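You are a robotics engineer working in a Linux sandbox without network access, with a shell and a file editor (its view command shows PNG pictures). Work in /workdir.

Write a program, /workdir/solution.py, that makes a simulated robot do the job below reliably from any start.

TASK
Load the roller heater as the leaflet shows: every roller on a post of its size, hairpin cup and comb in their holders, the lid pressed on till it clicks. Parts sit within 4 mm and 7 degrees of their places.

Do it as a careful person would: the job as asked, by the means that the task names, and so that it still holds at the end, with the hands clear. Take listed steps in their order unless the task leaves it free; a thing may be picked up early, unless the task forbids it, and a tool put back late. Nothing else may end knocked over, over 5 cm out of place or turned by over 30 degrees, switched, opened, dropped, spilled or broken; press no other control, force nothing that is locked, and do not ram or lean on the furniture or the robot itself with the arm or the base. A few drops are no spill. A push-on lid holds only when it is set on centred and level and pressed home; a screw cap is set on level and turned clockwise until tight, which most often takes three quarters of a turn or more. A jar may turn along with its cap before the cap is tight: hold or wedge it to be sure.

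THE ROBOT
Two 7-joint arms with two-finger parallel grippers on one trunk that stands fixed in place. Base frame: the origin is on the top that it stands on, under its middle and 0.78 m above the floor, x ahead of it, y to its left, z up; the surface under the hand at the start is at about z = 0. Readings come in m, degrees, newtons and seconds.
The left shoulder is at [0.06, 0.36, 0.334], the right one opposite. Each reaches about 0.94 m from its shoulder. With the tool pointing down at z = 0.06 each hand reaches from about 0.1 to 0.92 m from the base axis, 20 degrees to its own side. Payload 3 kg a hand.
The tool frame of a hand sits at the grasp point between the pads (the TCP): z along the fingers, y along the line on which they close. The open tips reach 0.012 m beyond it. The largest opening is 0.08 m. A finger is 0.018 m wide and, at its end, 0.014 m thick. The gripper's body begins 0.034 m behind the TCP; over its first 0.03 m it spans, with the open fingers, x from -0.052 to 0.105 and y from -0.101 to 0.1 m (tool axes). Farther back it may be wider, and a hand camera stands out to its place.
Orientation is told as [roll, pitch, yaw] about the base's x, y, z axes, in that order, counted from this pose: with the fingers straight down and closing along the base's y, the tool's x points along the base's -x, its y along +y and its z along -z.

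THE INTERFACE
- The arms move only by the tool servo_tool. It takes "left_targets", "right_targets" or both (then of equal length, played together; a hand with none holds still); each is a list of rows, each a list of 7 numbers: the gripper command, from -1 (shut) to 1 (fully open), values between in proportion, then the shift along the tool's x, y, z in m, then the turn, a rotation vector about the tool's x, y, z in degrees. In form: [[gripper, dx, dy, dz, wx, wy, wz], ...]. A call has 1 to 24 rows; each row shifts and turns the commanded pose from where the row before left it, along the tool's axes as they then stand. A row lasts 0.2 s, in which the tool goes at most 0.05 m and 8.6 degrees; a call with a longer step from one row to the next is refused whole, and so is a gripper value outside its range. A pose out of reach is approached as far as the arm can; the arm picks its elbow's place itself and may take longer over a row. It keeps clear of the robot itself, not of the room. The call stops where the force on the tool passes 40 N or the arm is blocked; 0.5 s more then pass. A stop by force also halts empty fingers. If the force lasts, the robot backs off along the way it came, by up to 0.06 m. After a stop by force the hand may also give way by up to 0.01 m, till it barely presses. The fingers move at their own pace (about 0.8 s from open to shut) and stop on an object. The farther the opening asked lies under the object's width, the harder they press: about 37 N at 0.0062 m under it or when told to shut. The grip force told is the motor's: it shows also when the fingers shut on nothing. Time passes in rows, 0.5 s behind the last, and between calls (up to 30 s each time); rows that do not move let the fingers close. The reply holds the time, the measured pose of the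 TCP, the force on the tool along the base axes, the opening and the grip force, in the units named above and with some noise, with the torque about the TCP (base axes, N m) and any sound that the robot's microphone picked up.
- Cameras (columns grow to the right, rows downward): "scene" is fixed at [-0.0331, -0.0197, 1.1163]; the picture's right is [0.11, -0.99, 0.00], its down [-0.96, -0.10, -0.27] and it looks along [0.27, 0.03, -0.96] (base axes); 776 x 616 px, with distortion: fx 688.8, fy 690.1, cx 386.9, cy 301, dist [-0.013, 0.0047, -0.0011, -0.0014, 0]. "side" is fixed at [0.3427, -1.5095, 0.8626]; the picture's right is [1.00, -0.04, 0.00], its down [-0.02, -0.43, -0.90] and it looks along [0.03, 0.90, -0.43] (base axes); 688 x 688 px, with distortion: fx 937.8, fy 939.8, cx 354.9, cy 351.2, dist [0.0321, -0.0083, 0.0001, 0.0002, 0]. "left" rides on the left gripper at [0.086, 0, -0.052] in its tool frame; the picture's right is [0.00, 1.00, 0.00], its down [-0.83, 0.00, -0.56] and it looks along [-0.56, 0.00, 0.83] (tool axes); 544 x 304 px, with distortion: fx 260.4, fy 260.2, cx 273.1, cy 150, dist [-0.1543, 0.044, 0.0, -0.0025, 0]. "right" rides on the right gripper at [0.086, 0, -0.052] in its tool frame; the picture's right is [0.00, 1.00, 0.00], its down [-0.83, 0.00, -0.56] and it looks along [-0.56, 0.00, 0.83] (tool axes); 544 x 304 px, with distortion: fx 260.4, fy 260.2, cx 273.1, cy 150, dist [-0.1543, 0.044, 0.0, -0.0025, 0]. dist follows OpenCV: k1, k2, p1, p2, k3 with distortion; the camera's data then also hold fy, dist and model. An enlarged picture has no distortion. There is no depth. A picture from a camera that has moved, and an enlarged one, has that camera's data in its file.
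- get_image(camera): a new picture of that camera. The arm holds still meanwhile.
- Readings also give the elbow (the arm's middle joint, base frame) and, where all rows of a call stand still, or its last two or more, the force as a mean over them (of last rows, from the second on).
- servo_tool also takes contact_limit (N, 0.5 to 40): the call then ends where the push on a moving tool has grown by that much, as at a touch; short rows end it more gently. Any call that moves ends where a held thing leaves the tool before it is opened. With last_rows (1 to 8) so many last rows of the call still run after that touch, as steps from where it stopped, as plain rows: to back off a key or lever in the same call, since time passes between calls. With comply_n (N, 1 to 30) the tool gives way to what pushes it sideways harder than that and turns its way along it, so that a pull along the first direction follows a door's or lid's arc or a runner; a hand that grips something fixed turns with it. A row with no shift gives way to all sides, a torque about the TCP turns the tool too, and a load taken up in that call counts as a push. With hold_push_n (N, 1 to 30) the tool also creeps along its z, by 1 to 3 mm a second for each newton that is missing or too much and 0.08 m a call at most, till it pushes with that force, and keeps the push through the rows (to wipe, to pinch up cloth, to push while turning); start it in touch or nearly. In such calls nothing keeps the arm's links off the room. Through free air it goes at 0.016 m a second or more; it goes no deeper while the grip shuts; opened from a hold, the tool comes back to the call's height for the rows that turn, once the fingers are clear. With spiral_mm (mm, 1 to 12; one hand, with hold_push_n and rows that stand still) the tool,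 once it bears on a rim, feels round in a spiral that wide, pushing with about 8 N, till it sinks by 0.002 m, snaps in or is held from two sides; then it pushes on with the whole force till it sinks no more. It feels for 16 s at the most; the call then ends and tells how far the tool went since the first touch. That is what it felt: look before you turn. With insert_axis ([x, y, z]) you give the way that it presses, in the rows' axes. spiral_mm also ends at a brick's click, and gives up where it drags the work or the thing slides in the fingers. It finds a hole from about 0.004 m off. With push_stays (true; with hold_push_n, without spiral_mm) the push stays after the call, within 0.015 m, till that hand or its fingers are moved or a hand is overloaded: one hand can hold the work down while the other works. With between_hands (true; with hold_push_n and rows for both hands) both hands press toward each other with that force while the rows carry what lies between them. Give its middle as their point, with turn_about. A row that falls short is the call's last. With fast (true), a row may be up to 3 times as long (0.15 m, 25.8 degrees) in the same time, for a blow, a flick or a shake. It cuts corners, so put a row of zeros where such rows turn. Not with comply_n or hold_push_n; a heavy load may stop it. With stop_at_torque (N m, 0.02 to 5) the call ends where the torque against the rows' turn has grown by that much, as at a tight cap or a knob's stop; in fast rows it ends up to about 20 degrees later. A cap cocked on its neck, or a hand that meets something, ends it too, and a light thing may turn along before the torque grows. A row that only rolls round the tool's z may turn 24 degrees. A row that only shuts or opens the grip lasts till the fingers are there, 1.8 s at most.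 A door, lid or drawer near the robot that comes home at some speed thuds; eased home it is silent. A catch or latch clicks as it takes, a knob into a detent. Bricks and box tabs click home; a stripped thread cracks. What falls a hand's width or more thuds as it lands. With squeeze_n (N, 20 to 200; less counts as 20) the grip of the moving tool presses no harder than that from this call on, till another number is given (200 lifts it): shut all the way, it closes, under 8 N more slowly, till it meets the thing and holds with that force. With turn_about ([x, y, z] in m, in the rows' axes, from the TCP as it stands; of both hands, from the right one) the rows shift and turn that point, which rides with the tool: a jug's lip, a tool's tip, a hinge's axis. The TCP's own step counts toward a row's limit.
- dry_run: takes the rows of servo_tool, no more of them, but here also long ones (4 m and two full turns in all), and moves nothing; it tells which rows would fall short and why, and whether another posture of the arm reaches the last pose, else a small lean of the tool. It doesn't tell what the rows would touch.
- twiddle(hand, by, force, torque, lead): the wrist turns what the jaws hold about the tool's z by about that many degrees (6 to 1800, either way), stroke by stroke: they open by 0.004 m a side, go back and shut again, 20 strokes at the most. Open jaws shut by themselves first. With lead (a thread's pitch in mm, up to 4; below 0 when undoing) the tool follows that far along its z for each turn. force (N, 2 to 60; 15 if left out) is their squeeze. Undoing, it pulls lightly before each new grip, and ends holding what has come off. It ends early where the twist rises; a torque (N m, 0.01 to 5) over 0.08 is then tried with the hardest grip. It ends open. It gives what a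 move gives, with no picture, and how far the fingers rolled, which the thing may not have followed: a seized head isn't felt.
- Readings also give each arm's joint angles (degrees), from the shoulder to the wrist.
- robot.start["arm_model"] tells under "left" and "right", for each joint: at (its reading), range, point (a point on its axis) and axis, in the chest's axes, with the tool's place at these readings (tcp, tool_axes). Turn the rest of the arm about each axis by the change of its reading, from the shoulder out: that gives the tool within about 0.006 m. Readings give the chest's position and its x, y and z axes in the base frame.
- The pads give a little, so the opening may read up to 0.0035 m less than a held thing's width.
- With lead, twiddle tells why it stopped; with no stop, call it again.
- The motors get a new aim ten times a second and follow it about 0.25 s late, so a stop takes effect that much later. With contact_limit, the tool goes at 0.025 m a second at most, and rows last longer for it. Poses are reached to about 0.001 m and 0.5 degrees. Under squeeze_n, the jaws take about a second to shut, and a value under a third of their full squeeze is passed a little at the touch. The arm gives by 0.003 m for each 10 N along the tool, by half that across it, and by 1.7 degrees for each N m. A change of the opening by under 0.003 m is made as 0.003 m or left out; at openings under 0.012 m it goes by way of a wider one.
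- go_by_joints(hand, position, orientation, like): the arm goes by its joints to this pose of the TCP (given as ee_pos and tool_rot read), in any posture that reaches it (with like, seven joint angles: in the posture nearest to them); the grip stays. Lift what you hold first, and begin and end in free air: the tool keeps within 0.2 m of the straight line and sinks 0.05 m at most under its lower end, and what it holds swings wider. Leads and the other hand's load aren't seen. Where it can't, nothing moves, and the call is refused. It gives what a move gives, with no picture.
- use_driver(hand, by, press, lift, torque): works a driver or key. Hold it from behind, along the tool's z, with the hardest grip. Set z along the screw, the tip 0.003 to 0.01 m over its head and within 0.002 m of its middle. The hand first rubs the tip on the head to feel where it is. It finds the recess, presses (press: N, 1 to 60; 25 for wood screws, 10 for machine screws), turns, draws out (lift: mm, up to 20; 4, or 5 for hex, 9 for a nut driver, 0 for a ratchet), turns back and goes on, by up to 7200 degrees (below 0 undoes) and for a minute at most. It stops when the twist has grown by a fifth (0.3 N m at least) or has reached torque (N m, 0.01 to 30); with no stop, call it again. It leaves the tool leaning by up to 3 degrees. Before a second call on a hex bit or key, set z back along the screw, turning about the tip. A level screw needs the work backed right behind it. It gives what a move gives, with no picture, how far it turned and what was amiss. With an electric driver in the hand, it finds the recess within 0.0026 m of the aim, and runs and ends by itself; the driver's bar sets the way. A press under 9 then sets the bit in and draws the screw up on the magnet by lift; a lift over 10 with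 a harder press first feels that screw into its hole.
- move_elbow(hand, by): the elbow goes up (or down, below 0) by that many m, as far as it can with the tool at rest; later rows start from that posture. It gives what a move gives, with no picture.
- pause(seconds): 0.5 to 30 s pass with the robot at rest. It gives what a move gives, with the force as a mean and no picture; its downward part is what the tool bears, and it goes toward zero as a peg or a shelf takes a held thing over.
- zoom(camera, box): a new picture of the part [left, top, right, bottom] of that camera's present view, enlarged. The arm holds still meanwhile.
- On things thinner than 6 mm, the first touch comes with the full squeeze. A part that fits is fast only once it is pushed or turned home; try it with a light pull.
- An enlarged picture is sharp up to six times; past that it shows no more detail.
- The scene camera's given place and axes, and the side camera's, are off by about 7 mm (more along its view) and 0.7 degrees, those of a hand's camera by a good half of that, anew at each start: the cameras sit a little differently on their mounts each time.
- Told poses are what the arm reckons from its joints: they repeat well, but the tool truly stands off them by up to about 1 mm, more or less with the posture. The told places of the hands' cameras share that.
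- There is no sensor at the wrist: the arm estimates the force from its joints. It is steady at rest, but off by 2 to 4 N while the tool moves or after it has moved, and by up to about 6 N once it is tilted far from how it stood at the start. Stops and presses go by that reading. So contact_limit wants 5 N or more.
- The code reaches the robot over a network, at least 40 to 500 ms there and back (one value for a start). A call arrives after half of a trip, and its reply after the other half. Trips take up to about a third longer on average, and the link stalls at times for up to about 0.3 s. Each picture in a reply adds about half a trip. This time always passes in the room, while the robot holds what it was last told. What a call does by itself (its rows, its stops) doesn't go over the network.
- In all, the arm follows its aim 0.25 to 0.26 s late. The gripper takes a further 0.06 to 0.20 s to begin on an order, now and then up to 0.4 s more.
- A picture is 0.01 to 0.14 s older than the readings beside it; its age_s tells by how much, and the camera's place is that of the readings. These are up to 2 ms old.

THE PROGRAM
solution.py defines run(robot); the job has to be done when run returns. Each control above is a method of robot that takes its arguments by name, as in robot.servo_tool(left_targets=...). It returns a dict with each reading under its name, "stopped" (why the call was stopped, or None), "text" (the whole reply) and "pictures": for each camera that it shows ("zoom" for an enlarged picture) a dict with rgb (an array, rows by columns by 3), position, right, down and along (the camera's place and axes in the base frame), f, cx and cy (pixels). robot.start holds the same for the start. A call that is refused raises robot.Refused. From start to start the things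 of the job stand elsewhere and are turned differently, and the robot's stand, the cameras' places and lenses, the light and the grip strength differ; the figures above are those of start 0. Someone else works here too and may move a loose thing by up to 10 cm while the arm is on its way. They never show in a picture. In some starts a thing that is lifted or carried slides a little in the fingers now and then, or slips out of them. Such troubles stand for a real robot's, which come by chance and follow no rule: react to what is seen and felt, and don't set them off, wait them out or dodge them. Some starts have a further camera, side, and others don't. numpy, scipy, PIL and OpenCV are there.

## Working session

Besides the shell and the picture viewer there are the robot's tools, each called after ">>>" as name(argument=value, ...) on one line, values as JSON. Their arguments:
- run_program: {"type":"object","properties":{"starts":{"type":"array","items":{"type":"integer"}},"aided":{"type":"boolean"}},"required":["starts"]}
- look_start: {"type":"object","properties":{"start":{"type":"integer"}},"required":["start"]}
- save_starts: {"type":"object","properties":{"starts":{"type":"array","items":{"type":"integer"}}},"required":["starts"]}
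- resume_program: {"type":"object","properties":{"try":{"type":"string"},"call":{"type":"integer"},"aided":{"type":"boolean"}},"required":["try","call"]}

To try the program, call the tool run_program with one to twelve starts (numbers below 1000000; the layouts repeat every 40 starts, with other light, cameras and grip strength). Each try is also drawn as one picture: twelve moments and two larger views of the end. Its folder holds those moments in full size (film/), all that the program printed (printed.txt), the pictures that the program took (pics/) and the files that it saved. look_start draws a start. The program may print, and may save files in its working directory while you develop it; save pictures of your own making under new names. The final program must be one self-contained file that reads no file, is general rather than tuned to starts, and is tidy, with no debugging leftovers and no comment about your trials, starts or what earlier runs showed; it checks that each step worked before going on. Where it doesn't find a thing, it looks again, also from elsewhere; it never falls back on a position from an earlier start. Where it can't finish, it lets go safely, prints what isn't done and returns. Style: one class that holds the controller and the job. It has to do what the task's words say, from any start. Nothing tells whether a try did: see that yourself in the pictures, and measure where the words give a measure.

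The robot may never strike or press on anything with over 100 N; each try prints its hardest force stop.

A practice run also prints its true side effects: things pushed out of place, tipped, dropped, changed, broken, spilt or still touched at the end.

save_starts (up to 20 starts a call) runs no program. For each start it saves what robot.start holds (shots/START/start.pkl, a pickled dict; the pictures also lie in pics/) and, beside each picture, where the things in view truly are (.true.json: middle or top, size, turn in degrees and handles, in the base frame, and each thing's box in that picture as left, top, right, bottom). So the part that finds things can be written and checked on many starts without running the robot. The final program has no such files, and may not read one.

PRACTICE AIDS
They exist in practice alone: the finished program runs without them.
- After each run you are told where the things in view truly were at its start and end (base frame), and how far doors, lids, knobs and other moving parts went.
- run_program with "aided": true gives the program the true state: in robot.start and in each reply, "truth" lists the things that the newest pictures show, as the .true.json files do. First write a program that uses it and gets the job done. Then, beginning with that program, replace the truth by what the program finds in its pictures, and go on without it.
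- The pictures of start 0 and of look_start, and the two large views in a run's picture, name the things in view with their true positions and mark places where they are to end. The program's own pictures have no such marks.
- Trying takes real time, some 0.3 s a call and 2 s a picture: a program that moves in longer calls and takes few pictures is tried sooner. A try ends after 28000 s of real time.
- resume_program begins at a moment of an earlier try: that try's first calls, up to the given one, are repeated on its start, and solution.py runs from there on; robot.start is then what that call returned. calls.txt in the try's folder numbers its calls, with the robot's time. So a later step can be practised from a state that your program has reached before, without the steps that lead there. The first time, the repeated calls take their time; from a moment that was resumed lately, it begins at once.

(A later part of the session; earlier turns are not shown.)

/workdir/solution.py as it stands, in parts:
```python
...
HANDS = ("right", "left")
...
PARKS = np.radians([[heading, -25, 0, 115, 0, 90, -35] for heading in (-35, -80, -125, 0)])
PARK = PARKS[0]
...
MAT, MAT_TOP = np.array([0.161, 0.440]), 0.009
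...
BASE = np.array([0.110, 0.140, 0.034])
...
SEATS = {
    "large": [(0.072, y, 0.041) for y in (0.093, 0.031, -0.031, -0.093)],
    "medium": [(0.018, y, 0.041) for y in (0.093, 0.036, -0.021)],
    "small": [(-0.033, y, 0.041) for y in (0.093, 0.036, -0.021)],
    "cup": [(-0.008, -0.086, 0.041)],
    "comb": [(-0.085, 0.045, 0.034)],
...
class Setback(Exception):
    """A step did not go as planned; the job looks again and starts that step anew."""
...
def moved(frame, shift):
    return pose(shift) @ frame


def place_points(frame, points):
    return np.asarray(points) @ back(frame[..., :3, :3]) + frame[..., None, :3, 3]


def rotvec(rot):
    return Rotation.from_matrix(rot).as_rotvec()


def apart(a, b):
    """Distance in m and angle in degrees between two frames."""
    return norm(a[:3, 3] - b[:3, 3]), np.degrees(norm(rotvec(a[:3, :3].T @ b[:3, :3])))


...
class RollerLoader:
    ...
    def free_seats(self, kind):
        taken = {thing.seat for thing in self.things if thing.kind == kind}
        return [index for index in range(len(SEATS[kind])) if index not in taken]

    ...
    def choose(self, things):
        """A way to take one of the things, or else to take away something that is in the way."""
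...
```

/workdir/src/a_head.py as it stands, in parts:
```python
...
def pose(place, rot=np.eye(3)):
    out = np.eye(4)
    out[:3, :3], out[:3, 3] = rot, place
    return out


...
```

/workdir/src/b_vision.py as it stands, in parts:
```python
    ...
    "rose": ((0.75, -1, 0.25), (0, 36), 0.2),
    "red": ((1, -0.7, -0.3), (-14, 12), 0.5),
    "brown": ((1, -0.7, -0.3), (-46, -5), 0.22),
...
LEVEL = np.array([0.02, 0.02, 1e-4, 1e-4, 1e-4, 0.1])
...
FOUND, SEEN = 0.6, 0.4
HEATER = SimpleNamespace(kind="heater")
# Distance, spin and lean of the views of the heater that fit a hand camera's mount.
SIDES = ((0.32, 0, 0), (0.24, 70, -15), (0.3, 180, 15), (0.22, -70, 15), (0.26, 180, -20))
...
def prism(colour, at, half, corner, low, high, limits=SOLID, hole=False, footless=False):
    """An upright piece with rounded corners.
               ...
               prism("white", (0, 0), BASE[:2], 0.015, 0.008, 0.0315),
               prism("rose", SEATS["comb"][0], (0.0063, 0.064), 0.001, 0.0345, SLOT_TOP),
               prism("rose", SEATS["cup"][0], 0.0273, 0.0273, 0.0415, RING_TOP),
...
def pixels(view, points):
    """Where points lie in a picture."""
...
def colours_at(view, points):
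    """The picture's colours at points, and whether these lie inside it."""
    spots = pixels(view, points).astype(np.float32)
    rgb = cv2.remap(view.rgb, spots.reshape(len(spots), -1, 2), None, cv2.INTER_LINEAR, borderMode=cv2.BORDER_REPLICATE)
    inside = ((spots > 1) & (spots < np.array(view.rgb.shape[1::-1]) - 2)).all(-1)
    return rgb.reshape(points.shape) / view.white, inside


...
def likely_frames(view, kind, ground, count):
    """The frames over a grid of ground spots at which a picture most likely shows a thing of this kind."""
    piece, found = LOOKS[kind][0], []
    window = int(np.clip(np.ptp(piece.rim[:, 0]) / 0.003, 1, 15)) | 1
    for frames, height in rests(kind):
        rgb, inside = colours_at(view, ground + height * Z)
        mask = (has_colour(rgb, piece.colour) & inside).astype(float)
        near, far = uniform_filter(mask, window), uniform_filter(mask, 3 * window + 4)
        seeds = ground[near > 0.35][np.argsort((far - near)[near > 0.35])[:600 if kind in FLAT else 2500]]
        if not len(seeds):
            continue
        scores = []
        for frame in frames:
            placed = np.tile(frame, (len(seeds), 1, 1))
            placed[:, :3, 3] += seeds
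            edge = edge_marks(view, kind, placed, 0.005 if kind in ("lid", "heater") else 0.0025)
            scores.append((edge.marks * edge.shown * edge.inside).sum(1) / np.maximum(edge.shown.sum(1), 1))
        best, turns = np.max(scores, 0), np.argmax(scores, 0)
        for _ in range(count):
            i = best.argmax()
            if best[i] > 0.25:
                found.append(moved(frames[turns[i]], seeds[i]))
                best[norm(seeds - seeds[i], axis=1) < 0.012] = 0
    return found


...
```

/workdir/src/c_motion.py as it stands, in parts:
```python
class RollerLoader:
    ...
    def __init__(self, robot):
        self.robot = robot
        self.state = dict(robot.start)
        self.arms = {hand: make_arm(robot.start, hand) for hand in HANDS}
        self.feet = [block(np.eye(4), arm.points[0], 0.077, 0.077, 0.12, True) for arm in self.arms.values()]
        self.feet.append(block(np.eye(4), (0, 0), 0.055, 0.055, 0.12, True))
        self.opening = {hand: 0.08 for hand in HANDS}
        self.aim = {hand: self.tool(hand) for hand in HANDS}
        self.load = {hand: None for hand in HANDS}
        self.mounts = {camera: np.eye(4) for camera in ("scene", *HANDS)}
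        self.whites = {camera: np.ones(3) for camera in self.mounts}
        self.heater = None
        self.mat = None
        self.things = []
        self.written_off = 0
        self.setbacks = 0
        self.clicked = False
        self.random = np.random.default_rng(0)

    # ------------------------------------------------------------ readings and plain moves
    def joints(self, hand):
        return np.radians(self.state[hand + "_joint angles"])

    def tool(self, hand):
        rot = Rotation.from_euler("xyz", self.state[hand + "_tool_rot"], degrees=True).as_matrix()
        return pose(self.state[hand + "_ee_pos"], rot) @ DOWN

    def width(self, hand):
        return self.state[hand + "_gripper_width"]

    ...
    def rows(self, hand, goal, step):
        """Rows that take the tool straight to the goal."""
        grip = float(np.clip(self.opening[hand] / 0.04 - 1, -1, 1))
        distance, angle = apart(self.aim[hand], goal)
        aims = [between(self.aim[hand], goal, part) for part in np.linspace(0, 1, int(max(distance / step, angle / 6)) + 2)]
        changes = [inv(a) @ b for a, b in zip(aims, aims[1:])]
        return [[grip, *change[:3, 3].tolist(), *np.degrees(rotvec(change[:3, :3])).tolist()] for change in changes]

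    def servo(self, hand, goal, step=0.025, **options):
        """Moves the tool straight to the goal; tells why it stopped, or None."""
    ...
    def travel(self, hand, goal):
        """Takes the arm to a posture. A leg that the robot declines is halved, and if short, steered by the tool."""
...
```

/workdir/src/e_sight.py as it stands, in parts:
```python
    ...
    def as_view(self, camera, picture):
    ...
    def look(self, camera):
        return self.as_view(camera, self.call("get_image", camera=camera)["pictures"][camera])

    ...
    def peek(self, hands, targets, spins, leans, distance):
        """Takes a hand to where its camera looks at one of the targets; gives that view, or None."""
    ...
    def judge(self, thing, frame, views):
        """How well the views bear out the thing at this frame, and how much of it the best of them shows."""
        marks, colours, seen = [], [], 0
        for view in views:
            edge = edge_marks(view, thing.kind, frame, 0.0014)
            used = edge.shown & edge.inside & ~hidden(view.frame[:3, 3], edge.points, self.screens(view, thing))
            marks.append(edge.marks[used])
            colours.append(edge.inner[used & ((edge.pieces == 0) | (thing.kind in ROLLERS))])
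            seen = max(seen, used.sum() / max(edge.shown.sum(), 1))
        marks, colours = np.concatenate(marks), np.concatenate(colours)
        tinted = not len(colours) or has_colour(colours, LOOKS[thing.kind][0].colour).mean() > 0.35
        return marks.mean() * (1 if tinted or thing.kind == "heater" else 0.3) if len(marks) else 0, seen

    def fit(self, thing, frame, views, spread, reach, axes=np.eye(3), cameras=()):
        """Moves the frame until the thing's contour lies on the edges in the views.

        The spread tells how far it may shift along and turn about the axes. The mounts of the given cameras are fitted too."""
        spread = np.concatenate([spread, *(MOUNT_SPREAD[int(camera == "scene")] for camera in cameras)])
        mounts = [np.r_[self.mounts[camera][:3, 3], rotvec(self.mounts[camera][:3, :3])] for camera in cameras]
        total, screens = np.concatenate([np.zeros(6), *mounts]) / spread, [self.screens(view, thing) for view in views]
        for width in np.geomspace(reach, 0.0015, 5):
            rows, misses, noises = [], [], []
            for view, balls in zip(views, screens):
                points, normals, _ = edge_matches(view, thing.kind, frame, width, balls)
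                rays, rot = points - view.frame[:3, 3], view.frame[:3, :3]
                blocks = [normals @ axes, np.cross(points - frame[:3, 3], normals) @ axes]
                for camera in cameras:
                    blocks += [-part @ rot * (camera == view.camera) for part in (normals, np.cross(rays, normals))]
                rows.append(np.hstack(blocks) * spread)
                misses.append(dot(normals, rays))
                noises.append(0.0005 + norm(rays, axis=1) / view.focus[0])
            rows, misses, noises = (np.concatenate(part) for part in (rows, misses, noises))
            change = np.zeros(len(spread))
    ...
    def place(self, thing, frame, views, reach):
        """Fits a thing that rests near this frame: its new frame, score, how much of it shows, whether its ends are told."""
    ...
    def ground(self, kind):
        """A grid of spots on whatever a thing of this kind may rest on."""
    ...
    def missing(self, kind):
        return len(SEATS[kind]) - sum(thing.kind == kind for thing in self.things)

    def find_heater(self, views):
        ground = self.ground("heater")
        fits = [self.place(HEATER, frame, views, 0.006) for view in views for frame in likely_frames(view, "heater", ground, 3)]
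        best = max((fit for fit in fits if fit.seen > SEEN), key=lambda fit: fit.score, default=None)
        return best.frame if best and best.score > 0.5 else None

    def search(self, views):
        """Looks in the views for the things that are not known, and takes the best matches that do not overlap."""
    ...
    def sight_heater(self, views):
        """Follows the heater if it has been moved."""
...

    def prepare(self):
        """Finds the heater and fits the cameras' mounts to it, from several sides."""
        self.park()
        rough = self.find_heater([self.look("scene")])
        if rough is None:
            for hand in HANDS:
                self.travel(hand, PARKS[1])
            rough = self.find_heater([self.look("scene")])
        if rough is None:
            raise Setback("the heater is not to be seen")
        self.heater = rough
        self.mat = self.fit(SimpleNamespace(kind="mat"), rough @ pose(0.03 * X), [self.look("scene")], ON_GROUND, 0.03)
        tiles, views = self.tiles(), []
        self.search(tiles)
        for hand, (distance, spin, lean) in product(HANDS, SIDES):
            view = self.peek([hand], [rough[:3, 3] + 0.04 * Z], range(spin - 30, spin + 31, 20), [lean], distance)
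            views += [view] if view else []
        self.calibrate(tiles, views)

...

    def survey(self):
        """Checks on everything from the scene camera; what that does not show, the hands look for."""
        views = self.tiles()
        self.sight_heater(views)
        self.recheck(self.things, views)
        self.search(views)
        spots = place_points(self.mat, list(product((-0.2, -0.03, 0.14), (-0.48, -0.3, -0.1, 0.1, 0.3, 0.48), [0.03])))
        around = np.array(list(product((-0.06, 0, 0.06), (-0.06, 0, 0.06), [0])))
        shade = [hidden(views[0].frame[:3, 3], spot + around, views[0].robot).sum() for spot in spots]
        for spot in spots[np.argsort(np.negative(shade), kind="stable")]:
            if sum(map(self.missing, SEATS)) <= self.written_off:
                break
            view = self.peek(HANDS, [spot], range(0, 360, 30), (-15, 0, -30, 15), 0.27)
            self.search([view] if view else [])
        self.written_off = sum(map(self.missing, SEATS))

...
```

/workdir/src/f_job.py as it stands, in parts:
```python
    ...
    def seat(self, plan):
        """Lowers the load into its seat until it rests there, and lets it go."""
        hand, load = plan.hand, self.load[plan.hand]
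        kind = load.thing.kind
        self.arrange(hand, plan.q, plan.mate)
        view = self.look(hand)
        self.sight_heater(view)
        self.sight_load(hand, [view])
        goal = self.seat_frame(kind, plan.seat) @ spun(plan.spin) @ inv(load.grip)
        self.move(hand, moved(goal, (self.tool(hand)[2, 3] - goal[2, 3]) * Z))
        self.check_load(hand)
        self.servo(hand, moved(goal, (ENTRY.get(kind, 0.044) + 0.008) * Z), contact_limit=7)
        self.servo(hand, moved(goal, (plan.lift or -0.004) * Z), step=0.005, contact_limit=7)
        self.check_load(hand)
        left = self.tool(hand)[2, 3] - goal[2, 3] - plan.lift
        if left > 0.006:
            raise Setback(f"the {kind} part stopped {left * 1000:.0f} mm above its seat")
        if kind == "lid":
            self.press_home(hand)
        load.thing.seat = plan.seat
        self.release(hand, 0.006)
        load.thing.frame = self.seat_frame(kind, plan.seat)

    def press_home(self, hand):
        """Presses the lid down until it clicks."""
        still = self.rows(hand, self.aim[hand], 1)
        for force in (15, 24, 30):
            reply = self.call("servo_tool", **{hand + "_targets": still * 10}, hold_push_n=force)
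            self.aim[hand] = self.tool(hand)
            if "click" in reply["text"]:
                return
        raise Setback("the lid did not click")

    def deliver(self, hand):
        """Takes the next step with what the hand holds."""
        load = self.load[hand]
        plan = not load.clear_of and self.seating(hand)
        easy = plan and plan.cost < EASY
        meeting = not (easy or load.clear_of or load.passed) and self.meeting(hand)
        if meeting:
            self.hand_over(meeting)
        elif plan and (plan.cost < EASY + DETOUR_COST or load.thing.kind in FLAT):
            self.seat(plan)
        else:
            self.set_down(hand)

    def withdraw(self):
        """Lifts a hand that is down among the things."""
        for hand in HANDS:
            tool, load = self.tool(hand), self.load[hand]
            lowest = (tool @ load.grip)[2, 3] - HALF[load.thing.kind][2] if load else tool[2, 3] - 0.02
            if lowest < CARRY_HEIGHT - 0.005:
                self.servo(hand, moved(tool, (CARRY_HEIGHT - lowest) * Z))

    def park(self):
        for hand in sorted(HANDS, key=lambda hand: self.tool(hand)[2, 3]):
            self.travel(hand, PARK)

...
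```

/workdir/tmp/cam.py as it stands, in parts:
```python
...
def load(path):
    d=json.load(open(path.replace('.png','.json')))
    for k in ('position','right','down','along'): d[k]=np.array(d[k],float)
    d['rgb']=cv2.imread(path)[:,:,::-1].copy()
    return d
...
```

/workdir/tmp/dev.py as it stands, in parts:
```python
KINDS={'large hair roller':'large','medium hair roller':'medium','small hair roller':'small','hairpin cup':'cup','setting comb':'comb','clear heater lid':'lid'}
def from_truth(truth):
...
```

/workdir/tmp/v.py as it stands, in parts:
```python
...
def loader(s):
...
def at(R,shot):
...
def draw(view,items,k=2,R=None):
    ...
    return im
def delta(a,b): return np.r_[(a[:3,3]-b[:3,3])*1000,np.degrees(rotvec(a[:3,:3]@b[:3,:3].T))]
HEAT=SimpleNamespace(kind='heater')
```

```bash
cd /workdir && cat > tmp/v6.py <<'E'
exec(open('tmp/v.py').read())
out=[]
for s in map(int,sys.argv[1:]):
    R=loader(s); v=R.as_view('scene',R.state['pictures']['scene'])
    fits=[R.place(HEAT,f,[v],.006) for f in likely_frames(v,'heater',R.ground('heater'),3)]; print(s,[(round(f.score,2),round(f.seen,2)) for f in fits])
    F=max(fits,key=lambda f:f.score).frame; MT=SimpleNamespace(kind='mat'); M=R.fit(MT,F@pose(.03*X),[v],ON_GROUND,.03)
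    c=pixels(v,F[:3,3]); k=1500/v.focus[0]; im=draw(v,[(HEAT,F),(MT,M)],k,R); out.append(cv2.getRectSubPix(im,(1500,520),tuple(c*k)))
cv2.imwrite('tmp/m0.png',np.vstack(out))
E
python tmp/v6.py 5 26 13
```

```text
5 []Traceback (most recent call last):
  File "/workdir/tmp/v6.py", line 6, in <module>
    F=max(fits,key=lambda f:f.score).frame; MT=SimpleNamespace(kind='mat'); M=R.fit(MT,F@pose(.03*X),[v],ON_GROUND,.03)
      ~~~^^^^^^^^^^^^^^^^^^^^^^^^^^^
ValueError: max() iterable argument is empty
```

View /workdir/tmp/m0.png

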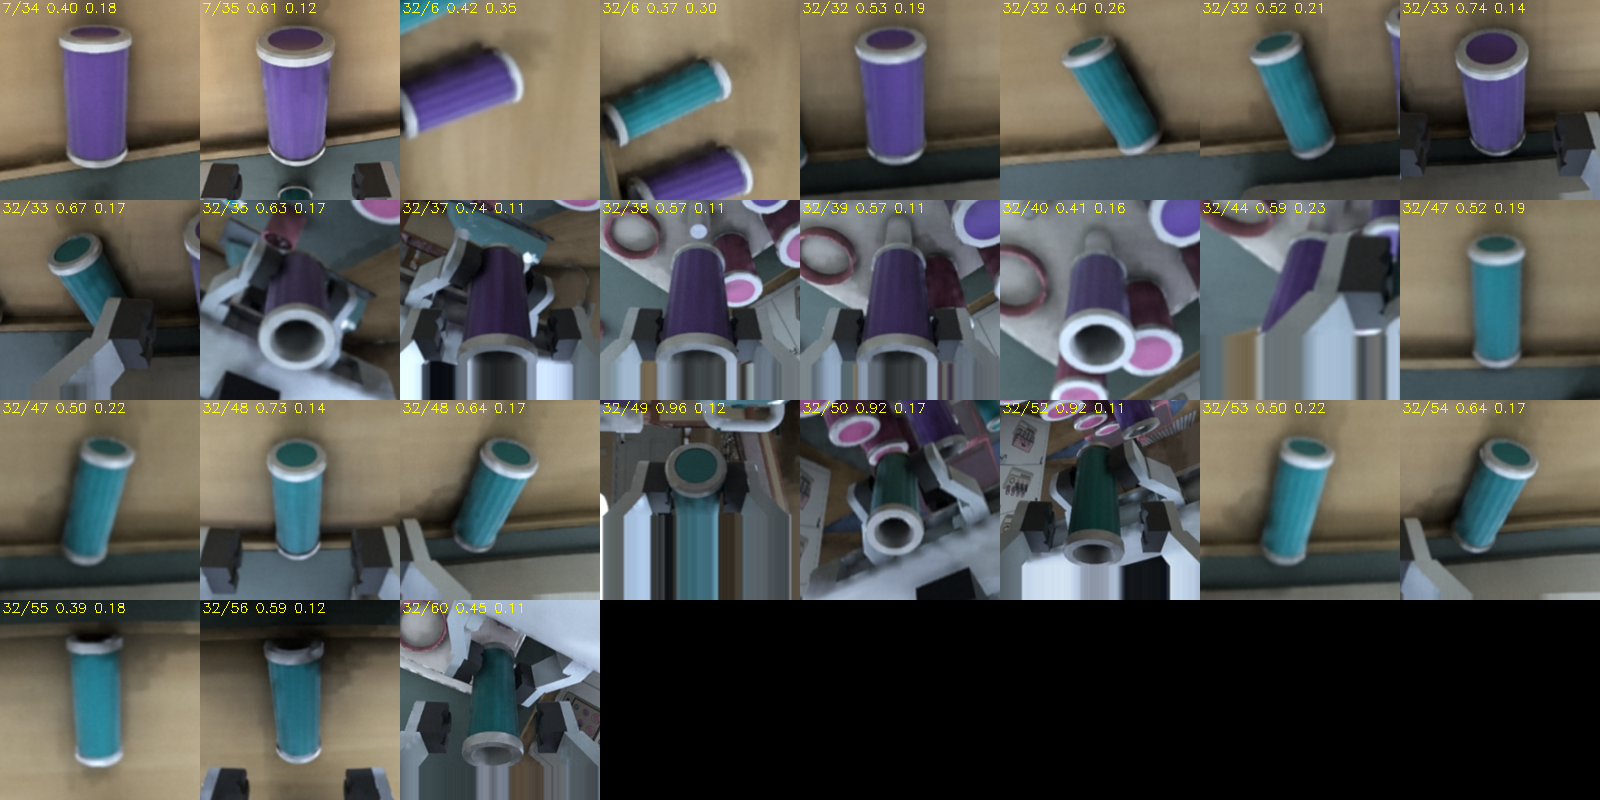

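```bash
cd /workdir && sed -i 's/"red": ((1, -0.7, -0.3), (-14, 12), 0.5)/"red": ((1, -0.7, -0.3), (-25, 25), 0.3)/' src/b_vision.py && python tmp/v6.py 5 26 13
```

```text
5 [(np.float64(0.9), np.float64(1.0))]
26 [(np.float64(0.48), np.float64(0.87))]
13 [(np.float64(0.81), np.float64(1.0)), (np.float64(0.25), np.float64(1.0)), (np.float64(0.23), np.float64(1.0))]
```

View /workdir/tmp/m0.png

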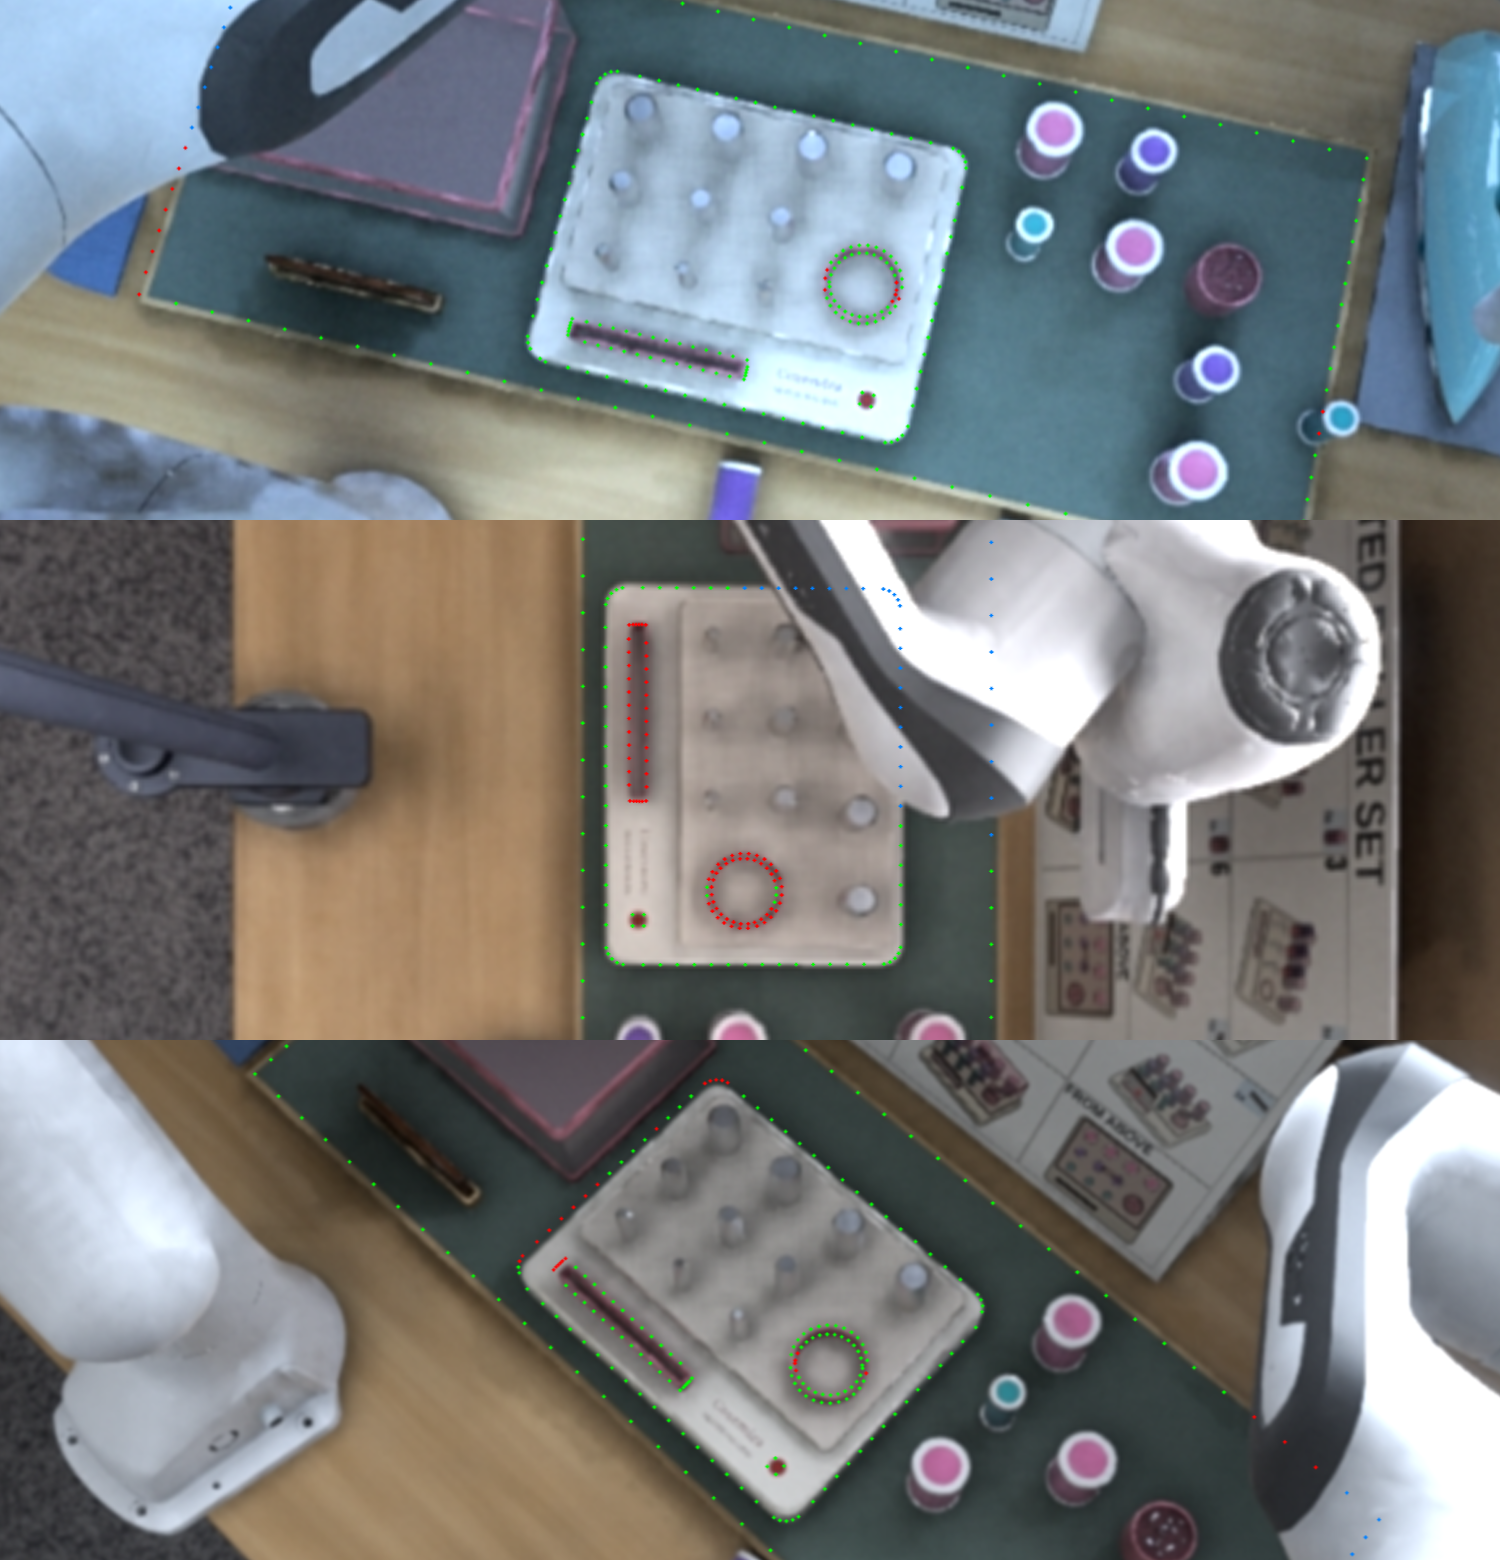

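```bash
cd /workdir && python - <<'E'
p='src/b_vision.py'; s=open(p).read()
s=s.replace('''    "red": ((1, -0.7, -0.3)''','''    "trim": ((0.5, -0.9, 0.15), (0, 36), 0.2),
    "red": ((1, -0.7, -0.3)''')
s=s.replace('prism("rose", SEATS','prism("trim", SEATS')
s=s.replace('HEATER = SimpleNamespace(kind="heater")','HEATER, PAD = SimpleNamespace(kind="heater"), SimpleNamespace(kind="mat")')
s=s.replace('rgb.reshape(points.shape) / view.white','rgb.reshape(points.shape) / view.white')
open(p,'w').write(s)
p='src/e_sight.py'; s=open(p).read()
a=s.index('    def prepare(self):'); b=s.index('    def survey(self):')
s=s[:a]+'''    def balance(self, views):
        """Sets each camera's white by the bare front of the heater."""
        plain = place_points(self.heater, [[(x, y, BASE[2]) for x in (-0.103, -0.068) for y in np.linspace(-0.12, 0.12, 9)]])
        for camera in self.whites:
            samples = (colours_at(view, plain) for view in views if view.camera == camera)
            white = np.median(np.vstack([np.ones((1, 3)), *(rgb[inside & (rgb.max(-1) < 245)] for rgb, inside in samples)]), 0)
            self.whites[camera] *= (white + 6) / (white + 6).mean()

    def prepare(self):
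        """Finds the heater and the mat, and looks at the heater from several sides."""
        self.heater, self.things = None, []
        self.park(PARKS[self.setbacks % 3])
        view = self.look("scene")
        rough = self.find_heater([view])
        if rough is None:
            raise Setback("the heater is not to be seen")
        self.heater = self.fit(HEATER, rough, [view], LEVEL, 0.008, cameras=["scene"])
        self.mat = self.fit(PAD, self.heater @ pose(0.028 * X), [view], LEVEL, 0.03)
        tiles = self.tiles()
        self.balance(tiles)
        self.search(tiles)
        views = [self.peek([hand], [self.heater[:3, 3] + 0.04 * Z], range(spin - 30, spin + 31, 20), [lean], distance)
                 for hand, (distance, spin, lean) in product(HANDS, SIDES)]
        self.calibrate(tiles, [view for view in views if view])

    def calibrate(self, tiles, views):
        """Fits the heater's place and the mounts of all cameras to the views of it."""
        found = (self.find_heater([view]) for view in views)
        heater = next((frame for frame in found if frame is not None), None)
        if heater is None:
            raise Setback("the hands' cameras do not find the heater")
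        shift = heater @ inv(self.heater)
        self.heater, self.mat, self.things = moved(heater, (MAT_TOP - heater[2, 3]) * Z), shift @ self.mat, []
        self.mounts["scene"] = inv(tiles[0].told) @ shift @ tiles[0].frame
        self.balance(views)
        for reach in (0.014, 0.004):
            self.heater = self.fit(HEATER, self.heater, views + tiles, LEVEL, reach, cameras=list(self.mounts))
        self.mat = self.fit(PAD, moved(self.mat, (MAT_TOP - self.mat[2, 3]) * Z), tiles, LEVEL, 0.012)
        if min(self.judge(HEATER, self.heater, [view for view in views if view.camera == hand])[0] for hand in HANDS) < FOUND:
            raise Setback("the cameras do not agree on the heater")
        self.prepared = True

'''+s[b:]
s=s.replace('''            for view, balls in zip(views, screens):
                points''','''            for view, balls in zip(views, screens):
                view.frame = view.told @ self.mounts[view.camera]
                points''')
s=s.replace('''        marks, colours, seen = [], [], 0
''','''        marks, colours, seen = [np.empty(0)], [np.empty((0, 3))], 0
''')
open(p,'w').write(s)
p='src/c_motion.py'; s=open(p).read()
s=s.replace('''        self.written_off = 0
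''','''        self.prepared = False
        self.written_off = 0
''')
open(p,'w').write(s)
p='src/f_job.py'; s=open(p).read()
s=s.replace('''        self.sight_heater(view)
''','''        self.sight_heater([view])
''')
s=s.replace('''        self.servo(hand, moved(goal, (plan.lift or -0.004) * Z), step=0.005, contact_limit=7)
''','''        self.clicked = False
        self.servo(hand, moved(goal, (plan.lift or -0.004) * Z), step=0.005, contact_limit=7)
''')
a=s.index('    def press_home'); b=s.index('    def deliver')
s=s[:a]+'''    def press_home(self, hand):
        """Presses the lid down, harder and harder, until it clicks."""
        for force in (12, 18, 24, 30, 30):
            if not self.clicked:
                self.call("servo_tool", **{hand + "_targets": self.rows(hand, self.aim[hand], 1) * 7}, hold_push_n=force)
                self.aim[hand] = self.tool(hand)
        if not self.clicked:
            self.servo(hand, moved(self.tool(hand), -0.014 * Z), step=0.001)
        if not self.clicked:
            raise Setback("the lid did not click")

'''+s[b:]
a=s.index('    def park(self):')
s=s[:a]+'''    def park(self, posture=PARK):
        for hand in sorted(HANDS, key=lambda hand: self.tool(hand)[2, 3]):
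            self.travel(hand, posture)

    # ------------------------------------------------------------ the job

    def step(self):
        """Does the next step of the job; tells whether there was one."""
        if not self.prepared:
            self.prepare()
        for hand in HANDS:
            if self.load[hand]:
                self.deliver(hand)
                return True
        self.park()
        self.survey()
        kind = next((thing.kind for kind in SEATS for thing in self.things if thing.kind == kind and thing.seat is None), None)
        if kind is None:
            return False
        loose = [thing for thing in self.things if thing.kind == kind and thing.seat is None]
        standing = [thing for thing in loose if thing.frame[2, 2] > 0.7]
        if not standing:
            loose = [loose[self.setbacks % len(loose)]]
            self.inspect(loose[0])
        self.take(self.choose(standing or loose))
        return True

    def let_go(self):
        """Sets down whatever a hand still holds and takes both hands away."""
        for hand in HANDS:
            try:
                if self.load[hand]:
                    self.set_down(hand)
                self.travel(hand, PARK)
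            except Setback as setback:
                print(f"Setback: {setback}")

    def run(self):
        for hand in HANDS:
            self.servo(hand, moved(self.tool(hand), [-0.08, 0, 0.1]), 0.045)
        seated = 0
        while self.setbacks < 8:
            try:
                if not self.step():
                    break
            except Setback as setback:
                print(f"Setback: {setback}")
                self.setbacks += 1
                self.withdraw()
            if sum(thing.seat is not None for thing in self.things) > seated:
                seated, self.setbacks = seated + 1, 0
        self.let_go()
        undone = [f"{kind} ({len(self.free_seats(kind))})" for kind in SEATS if self.free_seats(kind)]
        print("Not loaded: " + ", ".join(undone) if undone else "The heater is loaded and its lid has clicked.")
'''
open(p,'w').write(s)
E
cat > tmp/x5.py <<'E'

import time, pickle, traceback
np.set_printoptions(precision=4,suppress=True,linewidth=200)
def dl(a,b): return np.round(np.r_[(a[:3,3]-b[:3,3])*1000],1)
class Dev(RollerLoader):
    tag=''; truth=None
    def call(self, control, **a):
        r=super().call(control,**a)
        h=a.get('hand') or ('left' if 'left_targets' in a else 'right' if 'right_targets' in a else None)
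        o={k:v for k,v in a.items() if 'targets' not in k and k not in('like','position','orientation','hand')}
        self.n+=1
        if control in('zoom','get_image'):
            cam=a['camera']; self.truth=r.get('truth') or self.truth
            self.shots.append(dict(tag=self.tag,cam=cam,pic=r['pictures']['zoom' if control=='zoom' else cam],truth=r.get('truth'),tools={h:self.tool(h) for h in HANDS},q={h:self.joints(h) for h in HANDS},w={h:self.width(h) for h in HANDS},loads={h:(l.thing.kind,l.grip) for h,l in self.load.items() if l},things=[dict(vars(t)) for t in self.things],heater=self.heater,mat=self.mat,mounts=dict(self.mounts),whites={k:v.copy() for k,v in self.whites.items()}))
            if control!='zoom': print('  SNAP',len(self.shots)-1,cam,self.tag)
        elif control=='dry_run': pass
        elif h and (control!='go_by_joints' or r['stopped']): print(f"  #{self.n} {control[:5]} {h[0]} {o} t={r['time_s']} p={r[h+'_ee_pos']} rot={r[h+'_tool_rot']} F={r[h+'_contact_force']} T={r[h+'_wrist_torque']} w={r[h+'_gripper_width']} g={r[h+'_grasp_force']} stop={r['stopped']}",[l for l in r['text'].split('\n') if 'heard' in l.lower()])
        return r
    def err(self,t,f=None):
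        f=t.frame if f is None else f
        if not self.truth: return ''
        c=[x for x in from_truth(self.truth)[1] if x.kind==t.kind]
        return dl(f,min(c,key=lambda x:apart(x.frame,f)[0]).frame) if c else 'unseen'
    def survey(self):
        self.tag='survey'; n=len(self.shots); super().survey()
        print('SURVEY shots',n,len(self.shots)-1,'missing',{k:self.missing(k) for k in SEATS if self.missing(k)},'seated',sum(t.seat is not None for t in self.things))
    def calibrate(self,a,b):
        super().calibrate(a,b); print('CALIB',len(b),self.heater[:3,3],np.degrees(rotvec(self.heater[:3,:3])),'mat',(inv(self.heater)@self.mat)[:3,3],self.whites)
    def move_heater(self,f): print('HEATER MOVES',dl(f,self.heater),apart(f,self.heater)[1]); super().move_heater(f)
    def inspect(self,t): self.tag='inspect'; super().inspect(t)
    def sight(self,t,views,required=True):
        b=t.frame; super().sight(t,views,required); print('  SIGHT',t.kind,'moved',dl(t.frame,b),'err',self.err(t),np.round(self.judge(t,t.frame,views[-1:]),2))
    def sight_load(self,h,views):
        l=self.load[h]; g=l.grip; super().sight_load(h,views); f=self.tool(h)@l.grip
        print('  LOAD',l.thing.kind,'slid',dl(l.grip,g),round(apart(l.grip,g)[1],1),'err',self.err(l.thing,f),np.round(self.judge(l.thing,f,views),2))
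    def take(self,p):
        print('TAKE',p.thing.kind,p.thing.frame[:3,3],'lying' if abs(p.thing.frame[2,2])<.7 else '',p.hand,round(p.cost,1),round(p.gap,4),'aside' if p.clear_of else ''); self.tag='take '+p.thing.kind; super().take(p)
    def seat(self,p):
        print('SEAT',p.hand,p.seat,p.lift,round(p.cost,1),round(p.gap,4)); self.tag='seat '+self.load[p.hand].thing.kind; super().seat(p)
    def set_down(self,h): print('SETDOWN'); super().set_down(h)
    def hand_over(self,m): print('MEET'); self.tag='meet'; super().hand_over(m)
def run(robot):
    import sys; sys.stdout=open('log.txt','w',buffering=1)
    d=Dev(robot); d.shots=[]; d.n=0
    try: MAIN(d)
    except Exception: traceback.print_exc(file=sys.stdout)
    finally:
        sys.stdout=sys.__stdout__; pickle.dump(d.shots,open('shots.pkl','wb'))
        L=open('log.txt').read().splitlines(); print('\n'.join(l[:160] for l in L if l.startswith(('Setback','Not','The','Trace')) or 'Error' in l))
E
cat > tmp/m_survey.py <<'E'
def MAIN(d):
    for hand in HANDS: d.servo(hand, moved(d.tool(hand), [-0.08, 0, 0.1]), 0.045)
    d.prepare(); d.park(); d.survey()
    for t in d.things:
        if abs(t.frame[2,2])<.7:
            try: d.inspect(t)
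            except Setback as e: print('Setback',e)
    d.park(); d.look('scene')
    for t in d.things: print(t.kind,t.frame[:3,3],t.frame[:3,2],t.told,d.err(t))
E
echo 'def MAIN(d): d.run()' > tmp/m_all.py
cat > tmp/build.sh <<'E'
cd /workdir; cat src/*.py tmp/dev.py tmp/x5.py tmp/$1.py > solution.py; python -c "import ast;ast.parse(open('solution.py').read())"
E
cat > tmp/v7.py <<'E'
exec(open('tmp/v.py').read())
for s in (17,21):
    S=pickle.load(open(f'runs/013_start{s}/shots.pkl','rb')); R=loader(s); H,T=from_truth(S[10]['truth']); t=time.time()
    v=at(R,S[10]); R.heater=R.fit(HEATER,R.find_heater([v]),[v],LEVEL,.008,cameras=['scene']); R.mat=R.fit(PAD,R.heater@pose(.028*X),[v],LEVEL,.03)
    tiles=[at(R,x) for x in S[11:14]]; R.balance(tiles); R.search(tiles); print(len(R.things),time.time()-t)
    R.calibrate(tiles,[at(R,x) for x in S[:10]]); print(delta(R.heater,H),delta(inv(R.heater)@R.mat,np.eye(4)),R.whites,time.time()-t)
    tiles=[at(R,x) for x in S[11:14]]; R.search(tiles); print(time.time()-t)
    for x in R.things: print(x.kind,x.frame[:3,3]*1000,delta(x.frame,min((y for y in T if y.kind==x.kind),key=lambda y:apart(y.frame,x.frame)[0]).frame),np.array(R.judge(x,x.frame,tiles)))
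E
python tmp/v7.py
```

```text
13 25.65156054496765
[ 0.44 -0.26 -0.   -0.   -0.   -0.16] [29.72  3.12  0.    0.    0.    0.32] {'scene': array([1.03, 0.99, 0.98]), 'right': array([1.06, 1.  , 0.95]), 'left': array([1.07, 1.  , 0.93])} 65.3937497138977
75.57943987846375
large [ 331.78 -105.11   40.08] [-0.22 -0.11  0.08  0.    0.    0.  ] [1. 1.]
large [ 475.54 -105.48   40.09] [-0.46 -0.48  0.09  0.    0.    0.  ] [1. 1.]
large [ 403.44 -177.11   40.03] [-0.56 -0.11  0.03  0.    0.    0.  ] [1. 1.]
large [ 259.52 -248.51   40.01] [-0.48  0.49  0.01  0.    0.    0.  ] [1. 1.]
medium [ 331.3  -248.67   39.97] [-0.7   0.33 -0.03  0.    0.    0.  ] [1. 1.]
medium [ 152.78 -165.13   30.99] [-0.22  0.87 -0.01  0.    0.    0.  ] [1. 1.]
small [ 403.64 -105.22   39.97] [-0.36 -0.22 -0.03  0.    0.    0.  ] [1. 1.]
small [ 259.75 -176.65   39.96] [-0.25  0.35 -0.04  0.    0.    0.  ] [1. 1.]
cup [ 403.33 -248.91   32.02] [-0.67  0.09  0.02  0.    0.    0.  ] [1. 1.]
comb [261.57 369.88  28.99] [ 1.57 -0.12 -0.01 -0.   -0.   -0.05] [1. 1.]
lid [406.35 391.59  51.35] [ 1.35 -0.41 -0.65 -0.    0.   -0.1 ] [1. 1.]
medium [ 475.22 -177.31   39.97] [-0.78 -0.31 -0.03  0.    0.    0.  ] [0.93 1.  ]
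small [ 293.11 -338.34   39.97] [-0.89  0.66 -0.03  0.    0.    0.  ] [0.86 1.  ]
11 13.675856590270996
[ 0.91 -0.42 -0.    0.   -0.   -0.09] [27.95  2.5   0.   -0.    0.    0.  ] {'scene': array([0.97, 1.  , 1.03]), 'right': array([0.9 , 1.02, 1.08]), 'left': array([0.94, 1.01, 1.05])} 14.36823558807373
24.042113780975342
medium [ 210.65 -155.3    40.05] [ 0.65 -0.3   0.05  0.    0.    0.  ] [1. 1.]
small [ 146.97 -193.61   31.04] [ 0.97 -0.61  0.04  0.    0.    0.  ] [1. 1.]
cup [ 354.41 -299.28   32.01] [ 0.41 -0.28  0.01 -0.    0.   -0.  ] [1. 1.]
comb [212.21 319.47  29.  ] [ 2.21 -0.53  0.    0.   -0.    0.02] [1. 1.]
lid [356.29 341.46  51.59] [ 1.29 -0.54 -0.41 -0.    0.   -0.12] [0.95 1.  ]
large [ 282.49 -155.37   40.26] [ 0.49 -0.37  0.26  0.    0.    0.  ] [0.94 1.  ]
large [ 425.58 -155.18   40.57] [-0.42 -0.18  0.57  0.    0.    0.  ] [0.87 1.  ]
medium [ 426.03 -227.04   40.66] [ 0.03 -0.04  0.66  0.    0.    0.  ] [0.83 1.  ]
large [ 354.33 -227.31   40.29] [ 0.33 -0.31  0.29  0.    0.    0.  ] [0.8 1. ]
large [ 267.29 -334.52   40.19] [ 0.29 -0.52  0.19  0.    0.    0.  ] [0.79 1.  ]
medium [ 283.61 -298.19   40.11] [ 0.61 -0.19  0.11  0.    0.    0.  ] [0.77 1.  ]
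```

```bash
cd /workdir && sed -i 's/\[:600 if kind in FLAT else 2500\]/[:min(1500, 24000 \/\/ len(frames))]/' src/b_vision.py && cat >> tmp/v7.py <<'E'
v=tiles[2]; print(v.rgb.shape); cv2.imwrite('tmp/m0.png',draw(v,[(t,t.frame) for t in T],3,R)[200:1400,500:2000])
t=[t for t in T if t.kind=='small'][2]; f=R.place(t,t.frame,tiles,.004); print(f,[x[:3,3] for x in likely_frames(v,'small',R.ground('small'),6)])
E
sed -i 's/for s in (17,21)/for s in (21,)/' tmp/v7.py; python tmp/v7.py | tail -7
```

```text
large [ 267.29 -334.52   40.19] [ 0.29 -0.52  0.19  0.    0.    0.  ] [0.79 1.  ]
medium [ 283.61 -298.19   40.11] [ 0.61 -0.19  0.11  0.    0.    0.  ] [0.77 1.  ]
(616, 776, 3)
namespace(frame=array([[ 1.  ,  0.  ,  0.  ,  0.35],
       [ 0.  ,  1.  ,  0.  , -0.16],
       [ 0.  ,  0.  ,  1.  ,  0.04],
       [ 0.  ,  0.  ,  0.  ,  1.  ]]), score=np.float64(0.1894081034898676), seen=np.float64(1.0), told=False) [array([ 0.15, -0.19,  0.03]), array([ 0.36, -0.16,  0.04]), array([ 0.42, -0.54,  0.03]), array([ 0.2 , -0.4 ,  0.04]), array([ 0.47, -0.5 ,  0.03]), array([ 0.41, -0.43,  0.03]), array([ 0.15, -0.21,  0.01]), array([ 0.16, -0.2 ,  0.01]), array([ 0.48, -0.51,  0.01]), array([ 0.46, -0.51,  0.01]), array([ 0.48, -0.49,  0.01]), array([ 0.47, -0.51,  0.01])]
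```

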